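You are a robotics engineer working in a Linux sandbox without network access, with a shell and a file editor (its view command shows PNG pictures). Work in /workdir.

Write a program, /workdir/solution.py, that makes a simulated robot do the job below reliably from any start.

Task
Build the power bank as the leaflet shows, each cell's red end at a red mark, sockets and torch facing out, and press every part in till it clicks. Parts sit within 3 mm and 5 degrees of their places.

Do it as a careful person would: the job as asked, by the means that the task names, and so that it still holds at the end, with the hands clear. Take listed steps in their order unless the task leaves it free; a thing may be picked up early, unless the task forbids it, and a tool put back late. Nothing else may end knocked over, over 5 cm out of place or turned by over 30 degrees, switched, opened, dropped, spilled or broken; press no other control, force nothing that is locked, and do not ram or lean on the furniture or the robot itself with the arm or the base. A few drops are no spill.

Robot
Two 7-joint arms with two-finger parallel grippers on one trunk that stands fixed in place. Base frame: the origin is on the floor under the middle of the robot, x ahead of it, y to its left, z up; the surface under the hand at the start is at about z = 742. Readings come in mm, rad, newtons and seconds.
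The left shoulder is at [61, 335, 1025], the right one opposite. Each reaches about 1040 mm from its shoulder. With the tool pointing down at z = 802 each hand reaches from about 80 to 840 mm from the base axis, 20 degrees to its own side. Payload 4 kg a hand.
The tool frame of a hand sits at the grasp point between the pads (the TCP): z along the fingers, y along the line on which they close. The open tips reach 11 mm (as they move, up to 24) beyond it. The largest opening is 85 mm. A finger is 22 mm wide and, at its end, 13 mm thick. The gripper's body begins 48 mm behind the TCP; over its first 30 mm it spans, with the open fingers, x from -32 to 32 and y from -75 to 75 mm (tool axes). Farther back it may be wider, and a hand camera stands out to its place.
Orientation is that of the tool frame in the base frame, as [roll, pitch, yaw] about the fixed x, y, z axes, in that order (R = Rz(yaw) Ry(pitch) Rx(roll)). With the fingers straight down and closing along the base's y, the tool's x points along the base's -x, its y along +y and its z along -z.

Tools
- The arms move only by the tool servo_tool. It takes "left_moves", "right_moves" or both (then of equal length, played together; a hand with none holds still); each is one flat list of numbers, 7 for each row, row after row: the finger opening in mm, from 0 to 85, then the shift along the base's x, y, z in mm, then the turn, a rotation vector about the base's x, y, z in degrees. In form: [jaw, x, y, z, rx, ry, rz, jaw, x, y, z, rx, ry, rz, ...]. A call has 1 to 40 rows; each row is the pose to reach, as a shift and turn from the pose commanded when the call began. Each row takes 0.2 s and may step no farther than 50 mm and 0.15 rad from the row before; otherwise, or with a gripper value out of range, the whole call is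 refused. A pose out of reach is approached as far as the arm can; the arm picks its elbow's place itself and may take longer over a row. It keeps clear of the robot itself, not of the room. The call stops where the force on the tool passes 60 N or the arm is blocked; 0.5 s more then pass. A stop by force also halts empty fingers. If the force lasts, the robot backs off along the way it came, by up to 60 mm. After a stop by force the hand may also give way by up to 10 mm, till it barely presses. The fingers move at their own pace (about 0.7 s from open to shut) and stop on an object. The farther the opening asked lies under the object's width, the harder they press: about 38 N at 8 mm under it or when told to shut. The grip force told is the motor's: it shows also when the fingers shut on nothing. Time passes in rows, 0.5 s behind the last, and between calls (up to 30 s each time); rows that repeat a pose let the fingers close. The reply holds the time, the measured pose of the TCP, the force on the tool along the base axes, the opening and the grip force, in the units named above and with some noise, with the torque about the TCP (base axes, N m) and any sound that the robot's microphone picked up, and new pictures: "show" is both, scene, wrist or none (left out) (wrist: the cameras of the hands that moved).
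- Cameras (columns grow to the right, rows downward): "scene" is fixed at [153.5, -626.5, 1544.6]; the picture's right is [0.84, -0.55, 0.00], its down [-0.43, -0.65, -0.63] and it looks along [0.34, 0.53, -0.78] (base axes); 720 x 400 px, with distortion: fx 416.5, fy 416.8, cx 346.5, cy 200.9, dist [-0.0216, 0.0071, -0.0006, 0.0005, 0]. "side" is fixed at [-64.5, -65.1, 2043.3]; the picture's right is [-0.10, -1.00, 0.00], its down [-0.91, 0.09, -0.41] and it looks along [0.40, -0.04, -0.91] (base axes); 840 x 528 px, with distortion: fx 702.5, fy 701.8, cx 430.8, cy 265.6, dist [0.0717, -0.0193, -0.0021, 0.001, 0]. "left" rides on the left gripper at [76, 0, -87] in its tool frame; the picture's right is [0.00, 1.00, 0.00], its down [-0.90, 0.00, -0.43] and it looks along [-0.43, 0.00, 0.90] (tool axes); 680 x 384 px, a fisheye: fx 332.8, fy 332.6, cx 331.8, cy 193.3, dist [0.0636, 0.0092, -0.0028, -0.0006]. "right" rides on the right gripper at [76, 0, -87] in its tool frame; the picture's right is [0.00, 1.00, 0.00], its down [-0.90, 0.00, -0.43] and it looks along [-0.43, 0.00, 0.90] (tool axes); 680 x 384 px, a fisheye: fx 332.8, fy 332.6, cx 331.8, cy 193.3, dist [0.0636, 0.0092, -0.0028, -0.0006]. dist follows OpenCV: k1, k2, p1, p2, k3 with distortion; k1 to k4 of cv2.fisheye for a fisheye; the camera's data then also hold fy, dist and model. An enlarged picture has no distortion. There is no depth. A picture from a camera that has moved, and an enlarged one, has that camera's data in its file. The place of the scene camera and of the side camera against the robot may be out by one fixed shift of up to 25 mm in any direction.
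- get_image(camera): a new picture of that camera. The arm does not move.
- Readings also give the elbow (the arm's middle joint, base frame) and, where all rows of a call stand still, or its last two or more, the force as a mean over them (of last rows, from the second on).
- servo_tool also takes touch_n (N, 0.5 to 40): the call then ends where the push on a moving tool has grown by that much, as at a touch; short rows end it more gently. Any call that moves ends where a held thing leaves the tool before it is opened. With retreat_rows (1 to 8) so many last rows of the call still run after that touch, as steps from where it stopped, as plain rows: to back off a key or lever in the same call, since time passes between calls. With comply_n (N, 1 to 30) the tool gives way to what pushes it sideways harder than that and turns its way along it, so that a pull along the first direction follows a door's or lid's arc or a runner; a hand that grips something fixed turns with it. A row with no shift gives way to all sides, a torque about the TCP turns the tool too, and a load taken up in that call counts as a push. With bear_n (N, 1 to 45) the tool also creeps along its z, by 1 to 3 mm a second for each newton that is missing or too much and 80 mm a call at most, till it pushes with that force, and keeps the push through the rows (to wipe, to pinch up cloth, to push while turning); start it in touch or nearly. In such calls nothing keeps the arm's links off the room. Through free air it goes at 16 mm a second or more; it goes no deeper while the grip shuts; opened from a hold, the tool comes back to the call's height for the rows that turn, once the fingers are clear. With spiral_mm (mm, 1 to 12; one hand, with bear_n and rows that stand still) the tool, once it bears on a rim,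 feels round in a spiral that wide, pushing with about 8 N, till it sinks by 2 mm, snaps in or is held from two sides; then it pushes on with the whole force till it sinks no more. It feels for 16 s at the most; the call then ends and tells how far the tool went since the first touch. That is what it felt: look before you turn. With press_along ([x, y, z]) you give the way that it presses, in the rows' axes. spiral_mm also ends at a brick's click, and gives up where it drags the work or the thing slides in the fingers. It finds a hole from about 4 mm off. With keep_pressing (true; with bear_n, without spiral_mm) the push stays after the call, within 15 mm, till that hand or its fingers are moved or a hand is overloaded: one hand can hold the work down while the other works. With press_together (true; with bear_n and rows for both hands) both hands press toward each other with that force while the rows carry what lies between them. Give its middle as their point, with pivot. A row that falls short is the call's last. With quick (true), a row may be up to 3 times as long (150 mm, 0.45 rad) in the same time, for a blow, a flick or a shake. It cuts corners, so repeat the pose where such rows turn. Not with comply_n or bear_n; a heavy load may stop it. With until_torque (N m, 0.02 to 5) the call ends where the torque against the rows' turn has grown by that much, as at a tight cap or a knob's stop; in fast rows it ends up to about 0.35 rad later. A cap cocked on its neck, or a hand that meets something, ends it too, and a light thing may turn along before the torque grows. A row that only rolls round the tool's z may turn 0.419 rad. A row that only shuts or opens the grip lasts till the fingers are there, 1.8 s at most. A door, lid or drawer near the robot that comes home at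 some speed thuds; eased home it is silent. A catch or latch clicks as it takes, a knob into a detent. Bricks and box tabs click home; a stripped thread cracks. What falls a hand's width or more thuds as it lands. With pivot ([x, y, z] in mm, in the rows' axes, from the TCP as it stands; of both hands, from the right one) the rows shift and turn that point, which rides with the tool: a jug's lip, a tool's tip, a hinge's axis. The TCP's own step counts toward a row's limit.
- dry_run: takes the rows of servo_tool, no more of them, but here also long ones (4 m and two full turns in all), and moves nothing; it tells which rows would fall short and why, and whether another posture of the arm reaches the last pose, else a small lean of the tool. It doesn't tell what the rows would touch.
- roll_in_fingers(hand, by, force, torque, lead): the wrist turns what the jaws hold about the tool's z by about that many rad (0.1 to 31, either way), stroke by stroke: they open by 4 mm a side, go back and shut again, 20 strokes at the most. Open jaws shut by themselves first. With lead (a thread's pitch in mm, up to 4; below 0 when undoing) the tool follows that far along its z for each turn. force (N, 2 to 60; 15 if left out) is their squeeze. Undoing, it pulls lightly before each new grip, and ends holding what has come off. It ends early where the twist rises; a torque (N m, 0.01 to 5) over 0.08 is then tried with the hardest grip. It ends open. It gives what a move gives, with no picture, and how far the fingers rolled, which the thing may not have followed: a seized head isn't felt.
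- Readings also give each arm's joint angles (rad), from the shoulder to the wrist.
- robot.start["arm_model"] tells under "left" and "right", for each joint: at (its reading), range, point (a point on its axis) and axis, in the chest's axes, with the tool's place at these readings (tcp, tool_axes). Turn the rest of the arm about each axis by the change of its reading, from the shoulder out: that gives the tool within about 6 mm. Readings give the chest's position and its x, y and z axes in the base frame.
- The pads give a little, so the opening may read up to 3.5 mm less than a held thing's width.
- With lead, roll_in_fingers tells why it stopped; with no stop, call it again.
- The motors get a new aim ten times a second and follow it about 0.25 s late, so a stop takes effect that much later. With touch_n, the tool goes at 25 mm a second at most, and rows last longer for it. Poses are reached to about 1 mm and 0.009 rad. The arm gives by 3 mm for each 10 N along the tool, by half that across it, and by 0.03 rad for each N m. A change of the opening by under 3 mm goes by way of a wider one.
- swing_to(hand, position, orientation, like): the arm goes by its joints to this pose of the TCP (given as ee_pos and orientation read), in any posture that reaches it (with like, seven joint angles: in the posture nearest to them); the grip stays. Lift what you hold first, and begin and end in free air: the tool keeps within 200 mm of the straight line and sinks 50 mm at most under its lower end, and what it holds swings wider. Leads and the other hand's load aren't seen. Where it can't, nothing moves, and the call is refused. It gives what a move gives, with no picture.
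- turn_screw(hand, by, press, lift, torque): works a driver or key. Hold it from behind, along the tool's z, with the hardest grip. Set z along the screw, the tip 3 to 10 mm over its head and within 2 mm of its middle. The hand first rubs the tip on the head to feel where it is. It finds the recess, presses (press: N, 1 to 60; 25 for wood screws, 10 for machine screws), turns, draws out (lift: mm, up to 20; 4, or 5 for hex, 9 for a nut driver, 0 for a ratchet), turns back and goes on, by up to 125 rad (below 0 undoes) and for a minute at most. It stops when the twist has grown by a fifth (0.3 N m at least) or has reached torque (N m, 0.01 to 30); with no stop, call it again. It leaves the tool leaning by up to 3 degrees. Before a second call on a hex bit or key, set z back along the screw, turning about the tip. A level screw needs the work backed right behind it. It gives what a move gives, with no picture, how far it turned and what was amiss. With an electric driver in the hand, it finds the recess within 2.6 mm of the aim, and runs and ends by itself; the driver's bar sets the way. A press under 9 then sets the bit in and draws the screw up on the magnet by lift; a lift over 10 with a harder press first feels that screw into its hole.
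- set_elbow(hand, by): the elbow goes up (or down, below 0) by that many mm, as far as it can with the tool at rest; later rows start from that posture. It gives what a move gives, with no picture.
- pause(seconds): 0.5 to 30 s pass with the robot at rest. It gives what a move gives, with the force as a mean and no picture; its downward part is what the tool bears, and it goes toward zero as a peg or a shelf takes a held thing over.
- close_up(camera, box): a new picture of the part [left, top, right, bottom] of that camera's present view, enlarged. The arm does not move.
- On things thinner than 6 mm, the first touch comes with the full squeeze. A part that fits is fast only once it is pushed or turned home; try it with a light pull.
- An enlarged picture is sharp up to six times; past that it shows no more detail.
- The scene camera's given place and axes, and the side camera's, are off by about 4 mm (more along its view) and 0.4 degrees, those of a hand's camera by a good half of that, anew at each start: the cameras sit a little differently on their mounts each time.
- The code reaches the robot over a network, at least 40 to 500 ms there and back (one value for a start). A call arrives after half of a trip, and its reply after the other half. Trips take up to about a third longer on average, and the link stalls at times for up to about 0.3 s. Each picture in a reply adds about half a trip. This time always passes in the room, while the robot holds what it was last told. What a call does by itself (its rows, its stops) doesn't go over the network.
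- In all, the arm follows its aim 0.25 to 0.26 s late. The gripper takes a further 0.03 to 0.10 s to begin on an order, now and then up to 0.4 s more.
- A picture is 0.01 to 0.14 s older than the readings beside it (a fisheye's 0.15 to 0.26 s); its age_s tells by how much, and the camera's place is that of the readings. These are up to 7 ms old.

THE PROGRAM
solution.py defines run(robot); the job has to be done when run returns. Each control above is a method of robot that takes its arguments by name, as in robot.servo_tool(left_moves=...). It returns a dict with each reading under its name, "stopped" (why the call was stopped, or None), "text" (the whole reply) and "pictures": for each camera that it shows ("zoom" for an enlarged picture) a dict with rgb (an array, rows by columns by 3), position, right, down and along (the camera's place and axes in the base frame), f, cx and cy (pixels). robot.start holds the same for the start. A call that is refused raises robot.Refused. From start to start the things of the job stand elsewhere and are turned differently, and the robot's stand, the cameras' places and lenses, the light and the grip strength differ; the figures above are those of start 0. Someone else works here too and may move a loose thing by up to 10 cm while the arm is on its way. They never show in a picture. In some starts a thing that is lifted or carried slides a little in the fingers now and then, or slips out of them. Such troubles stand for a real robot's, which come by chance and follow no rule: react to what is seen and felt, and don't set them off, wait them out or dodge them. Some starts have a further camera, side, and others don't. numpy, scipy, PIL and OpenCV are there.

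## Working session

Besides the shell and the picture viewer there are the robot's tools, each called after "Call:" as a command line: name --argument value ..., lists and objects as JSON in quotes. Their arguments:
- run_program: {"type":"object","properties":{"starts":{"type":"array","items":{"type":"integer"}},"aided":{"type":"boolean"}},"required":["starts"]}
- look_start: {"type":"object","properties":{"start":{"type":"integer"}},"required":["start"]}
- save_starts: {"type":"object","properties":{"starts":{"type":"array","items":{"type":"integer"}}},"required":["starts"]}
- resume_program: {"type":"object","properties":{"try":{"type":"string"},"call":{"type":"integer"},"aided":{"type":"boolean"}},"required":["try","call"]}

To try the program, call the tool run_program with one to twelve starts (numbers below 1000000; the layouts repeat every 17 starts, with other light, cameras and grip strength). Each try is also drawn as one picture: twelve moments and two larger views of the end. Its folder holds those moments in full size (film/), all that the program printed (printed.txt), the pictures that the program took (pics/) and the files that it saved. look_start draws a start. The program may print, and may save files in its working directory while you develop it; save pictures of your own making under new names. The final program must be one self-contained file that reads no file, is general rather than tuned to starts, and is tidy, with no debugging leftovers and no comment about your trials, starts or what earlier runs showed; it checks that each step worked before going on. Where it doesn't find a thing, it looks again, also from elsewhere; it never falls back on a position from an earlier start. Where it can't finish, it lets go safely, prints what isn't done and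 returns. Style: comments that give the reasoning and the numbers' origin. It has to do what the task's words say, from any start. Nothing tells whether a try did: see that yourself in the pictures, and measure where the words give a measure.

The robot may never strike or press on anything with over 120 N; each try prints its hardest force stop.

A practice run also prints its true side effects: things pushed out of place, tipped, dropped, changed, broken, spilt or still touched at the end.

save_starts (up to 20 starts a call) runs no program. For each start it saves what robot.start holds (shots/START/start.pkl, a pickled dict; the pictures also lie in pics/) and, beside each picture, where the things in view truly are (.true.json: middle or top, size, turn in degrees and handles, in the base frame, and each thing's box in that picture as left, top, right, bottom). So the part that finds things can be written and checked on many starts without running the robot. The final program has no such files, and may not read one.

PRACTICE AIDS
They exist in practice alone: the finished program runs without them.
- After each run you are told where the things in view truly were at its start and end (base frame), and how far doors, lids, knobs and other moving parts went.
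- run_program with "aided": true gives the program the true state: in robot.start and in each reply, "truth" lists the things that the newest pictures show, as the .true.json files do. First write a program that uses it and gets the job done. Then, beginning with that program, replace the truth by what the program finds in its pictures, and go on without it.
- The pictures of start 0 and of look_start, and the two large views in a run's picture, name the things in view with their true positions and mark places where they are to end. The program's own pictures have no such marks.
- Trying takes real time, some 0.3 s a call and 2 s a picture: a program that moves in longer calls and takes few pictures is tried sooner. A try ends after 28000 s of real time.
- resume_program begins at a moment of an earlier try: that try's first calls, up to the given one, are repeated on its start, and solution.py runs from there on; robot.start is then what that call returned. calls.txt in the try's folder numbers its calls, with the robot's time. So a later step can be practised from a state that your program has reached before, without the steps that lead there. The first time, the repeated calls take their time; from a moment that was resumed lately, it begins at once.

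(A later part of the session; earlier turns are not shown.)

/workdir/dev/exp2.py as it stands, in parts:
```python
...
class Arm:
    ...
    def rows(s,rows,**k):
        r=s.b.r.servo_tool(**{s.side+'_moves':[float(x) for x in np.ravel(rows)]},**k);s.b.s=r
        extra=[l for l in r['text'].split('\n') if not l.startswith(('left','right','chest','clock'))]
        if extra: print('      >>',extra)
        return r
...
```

```bash
cd /workdir && cat > tmp/a.py <<'E'
import pickle,numpy as np,cv2
np.set_printoptions(precision=1,suppress=True,linewidth=170)
for s in (1,2):
    log=pickle.load(open(f'runs/012_start{s}/log.pkl','rb'))
    cmd={k:np.array(log[0][2][k+'_ee_pos']) for k in('left','right')}
    for i,(n,k,r) in enumerate(log[1:45]):
        if n=='servo_tool':
            side='left' if 'left_moves' in k else 'right';rows=np.reshape(k[side+'_moves'],(-1,7));cmd[side]=cmd[side]+rows[-1,1:4]
            print(s,n,side,len(rows),r['clock'],'err',np.array(r[side+'_ee_pos'])-cmd[side],round(r['real'],1),r[side+'_elbow'])
        elif side+'_ee_pos' in r: print('   ',n,r['clock'],np.array(r[side+'_ee_pos'])-cmd[side],round(r['real'],1))
print(log[3][0],log[3][2].keys(), log[3][2]['pictures'])
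out,truth=pickle.load(open('runs/012_start2/data.pkl','rb'))
print([(o['tag'],cv2.imdecode(o['pic']['rgb'],1).shape) for o in out if o['tag'].endswith('z')])
ims=[cv2.imdecode(o['pic']['rgb'],1) for o in out if o['tag']=='survey']
im=np.vstack([np.hstack(ims[i:i+2]) for i in range(0,8,2)])
cv2.imwrite('tmp/a.png',im[...,::-1])
E
python3 tmp/a.py
```

```text
1 servo_tool left 34 7.6 err [ 0.2 -0.4 -0.2] 2.7 [154.8, 305.5, 1434.3]
1 servo_tool right 36 15.5 err [0.2 0.  0.3] 2.9 [160.5, -352.8, 1430.6]
1 servo_tool right 6 17.8 err [-1.   0.2 -0.4] 1.0 [151.2, -325.6, 1436.1]
1 servo_tool right 6 20.2 err [-0.7  0.5 -0.5] 0.8 [174.4, -300.2, 1426.4]
1 servo_tool right 6 22.7 err [-0.2  1.4 -0.1] 0.9 [214.2, -235.2, 1406.2]
1 servo_tool right 8 25.4 err [ 0.7 -0.4  0.6] 1.0 [182.4, -256.1, 1420.1]
1 servo_tool right 6 28.1 err [ 0.4 -0.7  0. ] 0.9 [214.1, -210.1, 1395.4]
1 servo_tool right 13 32.2 err [-0.1 -0.2  0.4] 1.6 [232.0, -266.0, 1403.3]
1 servo_tool right 13 36.3 err [-0.2  0.5  0.3] 1.3 [293.7, -332.1, 1372.9]
1 servo_tool right 13 40.4 err [-0.1  0.1 -0.3] 1.4 [379.5, -358.6, 1295.5]
1 servo_tool right 6 43.2 err [ 0.3 -0.   0.5] 0.9 [319.1, -378.3, 1356.0]
1 servo_tool right 26 49.9 err [-0.3  0.1 -0.1] 2.2 [264.2, -228.7, 1375.6]
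1 servo_tool right 8 53.0 err [ 0.2 -0.5  0. ] 1.2 [221.2, -172.2, 1380.4]
1 servo_tool right 11 56.8 err [ 0.3 -0.3 -0.6] 1.3 [335.7, -175.5, 1304.4]
1 servo_tool right 11 60.5 err [0.1 0.7 0.2] 1.3 [216.9, -313.3, 1417.2]
1 servo_tool right 8 63.6 err [ 0.9 -1.1 -0.3] 1.1 [310.9, -349.2, 1362.8]
1 servo_tool right 9 66.9 err [ 0.1 -0.3 -0.1] 1.2 [304.3, -252.3, 1356.6]
2 servo_tool left 34 7.5 err [ 0.  -0.6  0.5] 2.6 [150.9, 335.1, 1437.7]
2 servo_tool right 36 15.4 err [-0.8  0.   1.2] 3.0 [166.5, -336.5, 1429.6]
2 servo_tool right 6 17.5 err [ 0.1 -2.   2.5] 0.8 [148.7, -313.1, 1434.7]
2 servo_tool right 6 19.6 err [-0.4 -0.8 -0.8] 0.8 [168.6, -275.0, 1426.1]
2 servo_tool right 6 21.6 err [ 0.8  0.2 -0.7] 0.8 [197.5, -221.1, 1403.8]
2 servo_tool right 8 24.1 err [0.1 0.2 0.6] 0.9 [169.4, -233.5, 1420.3]
2 servo_tool right 6 26.4 err [-0.5 -0.2 -0.7] 0.9 [197.5, -179.5, 1393.6]
2 servo_tool right 13 30.2 err [ 0.7 -0.2  0. ] 1.7 [214.1, -245.2, 1405.9]
2 servo_tool right 13 33.9 err [0.2 0.3 0.7] 1.4 [274.1, -301.1, 1389.1]
2 servo_tool right 13 37.6 err [ 0.2  0.4 -0.3] 1.3 [355.5, -333.4, 1323.5]
2 servo_tool right 6 39.9 err [ 0.5  1.3 -0.5] 1.0 [287.0, -344.3, 1379.4]
2 servo_tool right 27 46.5 err [-0.4  0.9 -0.4] 2.2 [256.0, -215.6, 1380.2]
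2 servo_tool right 6 48.8 err [0.6 0.4 0.1] 0.8 [293.7, -157.0, 1329.4]
2 servo_tool right 5 50.9 err [-0.3 -0.6  0.6] 0.9 [345.9, -136.8, 1266.1]
2 servo_tool right 9 53.8 err [ 0.5 -1.6  2.4] 1.1 [331.0, -257.0, 1340.7]
2 servo_tool right 10 57.0 err [1.3 1.8 1.5] 1.2 [223.7, -214.6, 1390.7]
2 servo_tool right 7 59.5 err [2.8 1.1 1.2] 0.9 [243.9, -268.7, 1395.4]
get_image dict_keys(['stopped', 'text', 'taken', 'truth', 'pictures', 'real']) {'right': {'position': array([ 439.2, -505.4, 1086.9]), 'right': array([-1.,  0.,  0.]), 'down': array([0. , 0.9, 0.4]), 'along': array([ 0. ,  0.4, -0.9]), 'f': 332.8, 'cx': 331.8, 'cy': 193.3, 'fy': 332.6, 'dist': array([ 0.1,  0. , -0. , -0. ]), 'model': 'fisheye', 'age_s': 0.18}}
[('cal_z', (680, 680, 3)), ('cal_z', (680, 680, 3)), ('cal_z', (680, 680, 3)), ('cal_z', (680, 680, 3)), ('cal_z', (680, 680, 3)), ('cal_z', (680, 680, 3)), ('look_z', (680, 680, 3)), ('look_z', (680, 680, 3)), ('look_z', (680, 680, 3)), ('look_z', (680, 680, 3)), ('look_z', (680, 680, 3)), ('look_z', (680, 680, 3)), ('look_z', (680, 680, 3)), ('look_z', (680, 680, 3)), ('cal_z', (680, 680, 3)), ('cal_z', (680, 680, 3)), ('cal_z', (680, 680, 3)), ('cal_z', (680, 680, 3)), ('cal_z', (680, 680, 3)), ('cal_z', (680, 680, 3)), ('look_z', (680, 680, 3)), ('look_z', (680, 680, 3)), ('look_z', (680, 680, 3))]
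```

View /workdir/tmp/a.png

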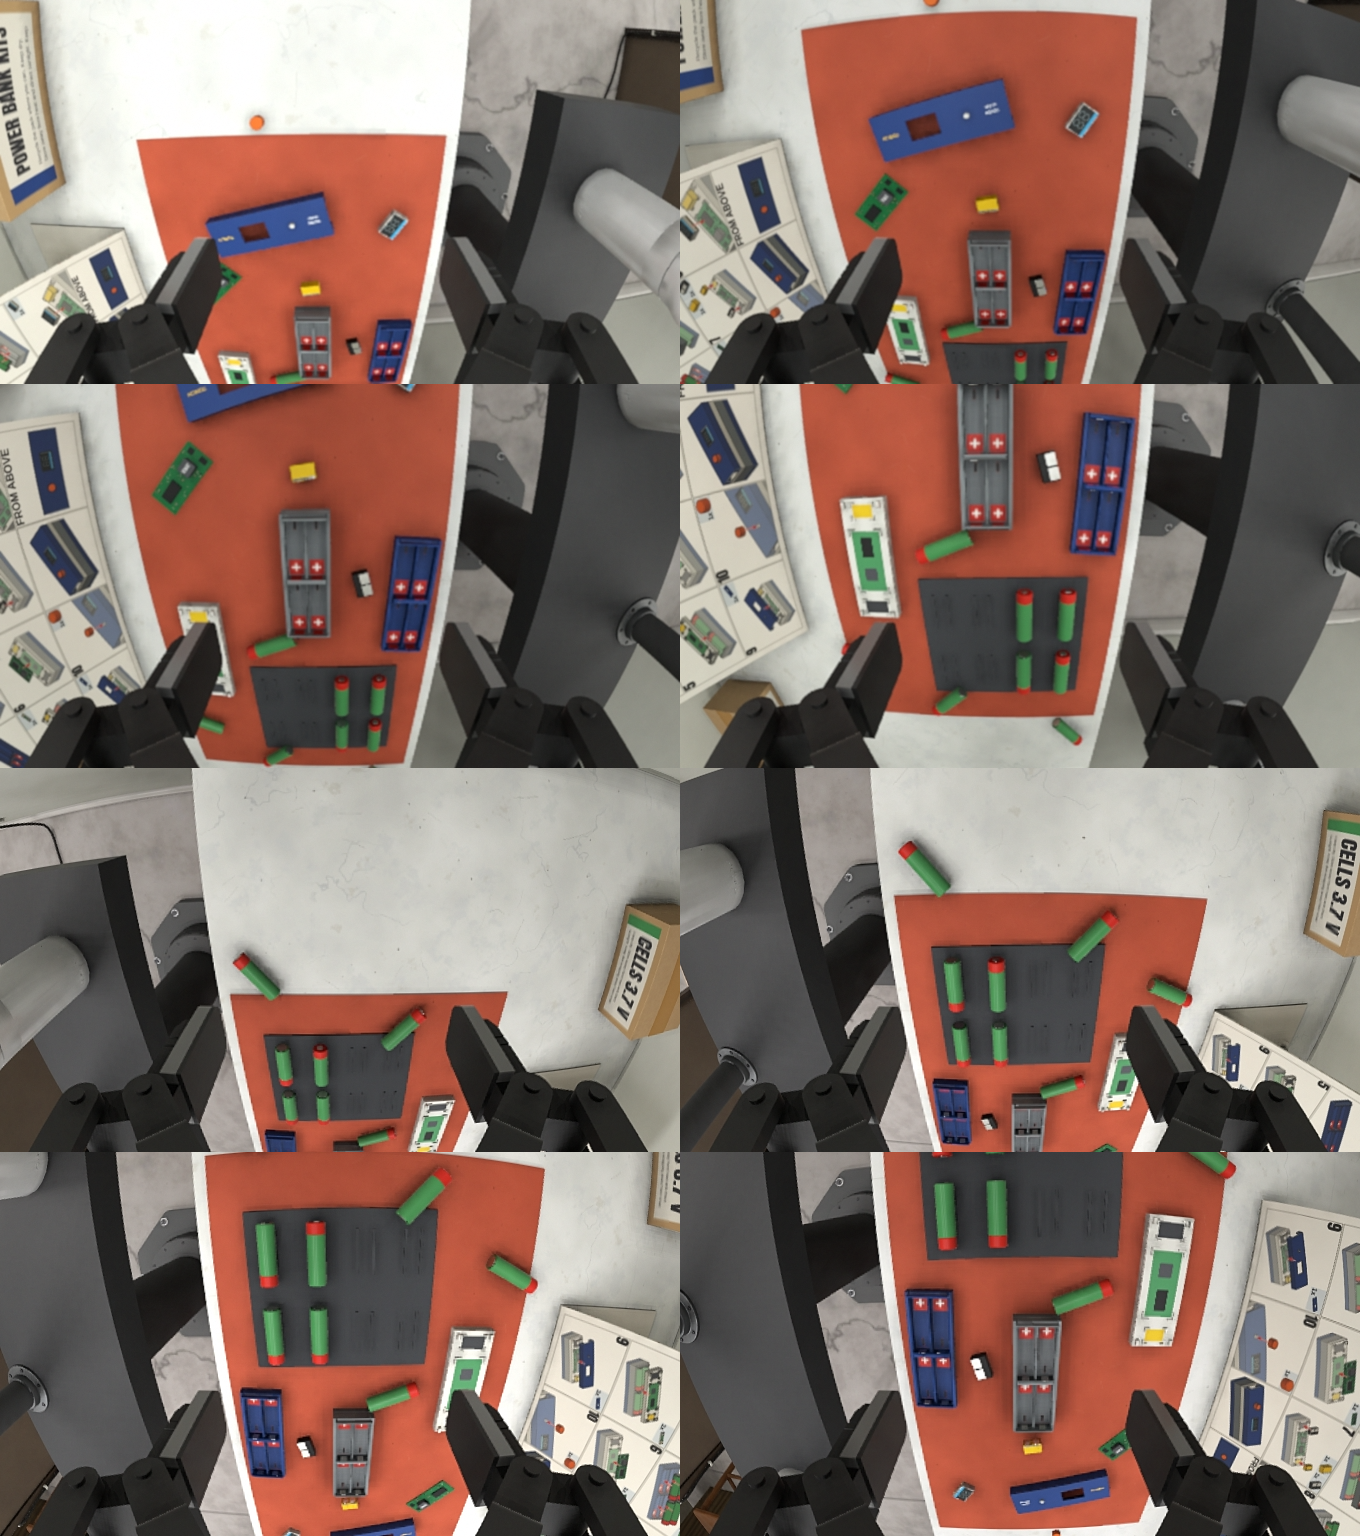

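```bash
cd /workdir && cat > tmp/a.py <<'E'
import pickle,numpy as np,cv2
from scipy.spatial.transform import Rotation as Rot
np.set_printoptions(precision=1,suppress=True,linewidth=170)
for s in (1,2,3,4):
    log=pickle.load(open(f'runs/012_start{s}/log.pkl','rb'))
    cmd={k:np.array(log[0][2][k+'_ee_pos']) for k in('left','right')}
    E=[];D=[]
    for i,(n,k,r) in enumerate(log[1:]):
        if n=='servo_tool':
            side='left' if 'left_moves' in k else 'right';rows=np.reshape(k[side+'_moves'],(-1,7));cmd[side]=cmd[side]+rows[-1,1:4]
            p=np.array(r[side+'_ee_pos']);R=Rot.from_euler('xyz',r[side+'_orientation']).as_matrix();e=p-cmd[side];E.append(e);o=''
        else:
            q=list(r['pictures'].values())[0];d=q['position']-(p+R@[76,0,-87]);D.append(d)
            if s==2 or np.abs(e).max()>1.5: print(s,side,n,e,R.T@d,d,q['age_s'] if 'age_s' in q else '')
    print(s,'rms err',np.sqrt(np.mean(np.square(E),0)),'cam',np.std(D,0))
E
python3 tmp/a.py | head -90
```

```text
1 rms err [0.5 0.6 0.4] cam [0.2 0.5 0.6]
2 right get_image [-0.8  0.   1.2] [-0.6 -0.1  1.3] [ 0.1  0.6 -1.3] 0.18
2 right get_image [ 0.1 -2.   2.5] [-0.2  0.3  1.5] [-0.3  0.2 -1.5] 0.164
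2 right get_image [-0.4 -0.8 -0.8] [-0.3 -0.   1.3] [ 0.   0.3 -1.3] 0.191
2 right get_image [ 0.8  0.2 -0.7] [-0.5 -0.   1.3] [ 0.   0.5 -1.3] 0.185
2 right get_image [0.1 0.2 0.6] [-0.1 -0.5  1.5] [ 0.3  0.4 -1.5] 0.177
2 right close_up [0.1 0.2 0.6] [-0.1 -0.5  1.6] [ 0.3  0.4 -1.6] 0.186
2 right get_image [-0.5 -0.2 -0.7] [-0.  -0.3  1.2] [ 0.3  0.1 -1.2] 0.173
2 right close_up [-0.5 -0.2 -0.7] [-0.  -0.3  1.2] [ 0.3  0.1 -1.2] 0.182
2 right get_image [ 0.7 -0.2  0. ] [-0.1 -0.1  1.4] [-0.1  0.1 -1.4] 0.173
2 right close_up [ 0.7 -0.2  0. ] [-0.1 -0.1  1.4] [-0.1  0.1 -1.4] 0.192
2 right get_image [0.2 0.3 0.7] [-0.4  0.1  1.4] [ 0.  -0.4 -1.4] 0.176
2 right close_up [0.2 0.3 0.7] [-0.4  0.1  1.4] [ 0.  -0.4 -1.4] 0.171
2 right get_image [ 0.2  0.4 -0.3] [-0.1  0.   1.6] [ 0.1 -0.  -1.6] 0.192
2 right close_up [ 0.2  0.4 -0.3] [-0.1  0.   1.5] [ 0.1 -0.  -1.5] 0.188
2 right get_image [ 0.5  1.3 -0.5] [-0.1  0.2  1.3] [ 0.2  0.  -1.3] 0.192
2 right close_up [ 0.5  1.3 -0.5] [-0.2  0.1  1.4] [ 0.2 -0.1 -1.4] 0.167
2 right get_image [-0.4  0.9 -0.4] [-0.2  0.2  1.1] [-0.2  0.1 -1.1] 0.188
2 right close_up [-0.4  0.9 -0.4] [-0.2  0.2  1. ] [-0.2  0.1 -1. ] 0.194
2 right get_image [0.6 0.4 0.1] [-0.5  0.2  1.2] [-0.5  0.3 -1.2] 0.188
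2 right close_up [0.6 0.4 0.1] [-0.5  0.2  1.1] [-0.5  0.2 -1.1] 0.193
2 right get_image [-0.3 -0.6  0.6] [-0.2 -0.1  1.5] [ 0.   0.2 -1.5] 0.185
2 right close_up [-0.3 -0.6  0.6] [-0.2 -0.1  1.4] [ 0.   0.2 -1.4] 0.18
2 right get_image [ 0.5 -1.6  2.4] [-0.3 -0.1  0.7] [ 0.   0.3 -0.7] 0.191
2 right close_up [ 0.5 -1.6  2.4] [-0.3 -0.2  0.8] [ 0.1  0.3 -0.8] 0.187
2 right get_image [1.3 1.8 1.5] [-0.3  0.2  1.4] [-0.3  0.1 -1.4] 0.184
2 right close_up [1.3 1.8 1.5] [-0.6 -0.9  1.3] [ 0.4  1.  -1.3] 0.189
2 right get_image [2.8 1.1 1.2] [-0.3  0.1  1.3] [-0.1  0.2 -1.3] 0.179
2 right close_up [2.8 1.1 1.2] [-0.3  0.1  1.3] [-0.1  0.2 -1.3] 0.164
2 right get_image [0.8 1.3 1.3] [-0.2 -0.   1.4] [-0.   0.3 -1.4] 0.187
2 right close_up [0.8 1.3 1.3] [-0.1  0.8  1.5] [-0.8  0.1 -1.5] 0.182
2 right get_image [ 1.1  0.6 -0.4] [-0.4 -0.4  1.4] [ 0.4  0.5 -1.4] 0.165
2 right close_up [ 1.1  0.6 -0.4] [-0.4 -0.3  1.4] [ 0.3  0.5 -1.4] 0.194
2 left get_image [-1.2 -2.2  0.9] [-1.4  0.3 -0.2] [ 0.3 -1.4  0.2] 0.198
2 left get_image [-0.1 -0.3  2.8] [-1.   0.1 -0.1] [ 0.1 -1.   0.1] 0.192
2 left get_image [-0.6 -0.5  4.6] [-1.5  0.1 -0.2] [ 0.1 -1.5  0.2] 0.21
2 left get_image [0.  0.2 1.7] [-1.1  0.2 -0.3] [ 0.2 -1.1  0.3] 0.204
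2 left get_image [-1.1 -1.  -1. ] [-0.  -1.  -0.2] [ 0.6 -0.8  0.2] 0.197
2 left close_up [-1.1 -1.  -1. ] [-0.  -1.  -0.2] [ 0.6 -0.8  0.2] 0.216
2 left get_image [ 0.3 -0.7 -1.9] [-0.3 -1.  -0.2] [ 0.4 -1.   0.2] 0.196
2 left close_up [ 0.3 -0.7 -1.9] [-0.3 -1.  -0.2] [ 0.4 -1.   0.2] 0.215
2 left get_image [-0.4 -1.6  0.6] [ 0.5 -0.2 -0. ] [ 0.2 -0.5  0. ] 0.199
2 left close_up [-0.4 -1.6  0.6] [ 0.5 -0.2  0.1] [ 0.2 -0.5 -0.1] 0.218
2 left get_image [ 0.5 -1.   0.9] [-0.   1.1 -0.1] [-0.3 -1.   0.1] 0.206
2 left close_up [ 0.5 -1.   0.9] [-0.   1.1 -0.1] [-0.3 -1.   0.1] 0.211
2 left get_image [ 0.  -0.3  0.3] [-1.3  1.  -0.2] [ 0.4 -1.6  0.2] 0.209
2 left close_up [ 0.  -0.3  0.3] [-1.3  1.  -0.3] [ 0.4 -1.6  0.3] 0.204
2 left get_image [-1.1 -0.9  0.7] [-0.9  0.8  0.1] [-0.2 -1.2 -0.1] 0.205
2 left close_up [-1.1 -0.9  0.7] [-1.   0.9  0.2] [-0.2 -1.3 -0.2] 0.21
2 left get_image [ 1.9 -0.3 -0.3] [ 0.3 -0.3 -0.1] [ 0.2 -0.4  0.1] 0.197
2 left close_up [ 1.9 -0.3 -0.3] [ 0.3 -0.3 -0.2] [ 0.2 -0.4  0.2] 0.202
2 left get_image [-0.6 -0.3  0.2] [ 0.6 -0.3 -0. ] [ 0.1 -0.7  0. ] 0.198
2 left close_up [-0.6 -0.3  0.2] [ 0.5 -0.2 -0.1] [-0.  -0.6  0.1] 0.194
2 left get_image [-1.2 -1.1 -2.1] [ 0.4 -0.8 -0.2] [ 0.5 -0.8  0.2] 0.21
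2 left close_up [-1.2 -1.1 -2.1] [ 0.4 -1.  -0.3] [ 0.6 -0.9  0.3] 0.196
2 rms err [0.9 1.  1.5] cam [0.3 0.6 0.7]
3 right get_image [-0.8 -3.  -1.6] [-0.3  0.1  0.9] [-0.2  0.3 -0.9] 0.217
3 right close_up [-0.8 -3.  -1.6] [-0.4 -0.   0.9] [-0.1  0.4 -0.9] 0.203
3 left get_image [ 0.5  0.9 -1.8] [-0.   0.5  0. ] [0.5 0.  0. ] 0.201
3 left get_image [-0.7  1.5  0.4] [-1.2 -0.  -0.5] [0.2 1.2 0.5] 0.212
3 left close_up [-0.7  1.5  0.4] [-1.2 -0.  -0.5] [0.2 1.2 0.5] 0.211
3 rms err [0.6 0.9 0.7] cam [0.4 0.4 0.6]
4 right get_image [-1.6 -1.   0.7] [-0.2  0.5  1.1] [-0.5  0.2 -1.1] 0.225
4 right get_image [-3.  -1.8  0.7] [-0.1 -0.6  1.3] [ 0.4  0.5 -1.3] 0.243
4 right close_up [-3.  -1.8  0.7] [-0.  -0.7  1.3] [ 0.5  0.5 -1.3] 0.227
4 right get_image [-2.1  0.3 -0.7] [-0.  -0.2  1. ] [ 0.2 -0.  -1. ] 0.233
4 right close_up [-2.1  0.3 -0.7] [-0.  -0.2  0.9] [ 0.2 -0.  -0.9] 0.241
4 right get_image [-1.  -0.4  2.2] [-0.3  0.   1. ] [-0.2  0.2 -1. ] 0.236
4 right close_up [-1.  -0.4  2.2] [-0.3  0.   1.1] [-0.2  0.2 -1.1] 0.23
4 right get_image [-0.1 -1.9  0.9] [-0.5 -0.2  1.1] [-0.3  0.5 -1.1] 0.243
4 right close_up [-0.1 -1.9  0.9] [-0.5 -0.2  1. ] [-0.3  0.5 -1. ] 0.217
4 right get_image [-1.7 -1.   1. ] [-0.4  0.2  1.2] [-0.3  0.3 -1.2] 0.244
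4 right close_up [-1.7 -1.   1. ] [-0.4  0.2  1.3] [-0.3  0.3 -1.3] 0.218
4 left get_image [ 0.   0.6 -1.7] [-1.3  0.7 -0.4] [ 0.7 -1.3  0.5] 0.181
4 left get_image [ 0.8 -1.6  0.3] [ 0.1  0.4 -0.1] [ 0.3 -0.3  0.1] 0.189
4 left close_up [ 0.8 -1.6  0.3] [ 0.1  0.4 -0. ] [ 0.3 -0.3  0. ] 0.163
4 rms err [0.9 0.9 0.8] cam [0.4 0.4 0.6]
```

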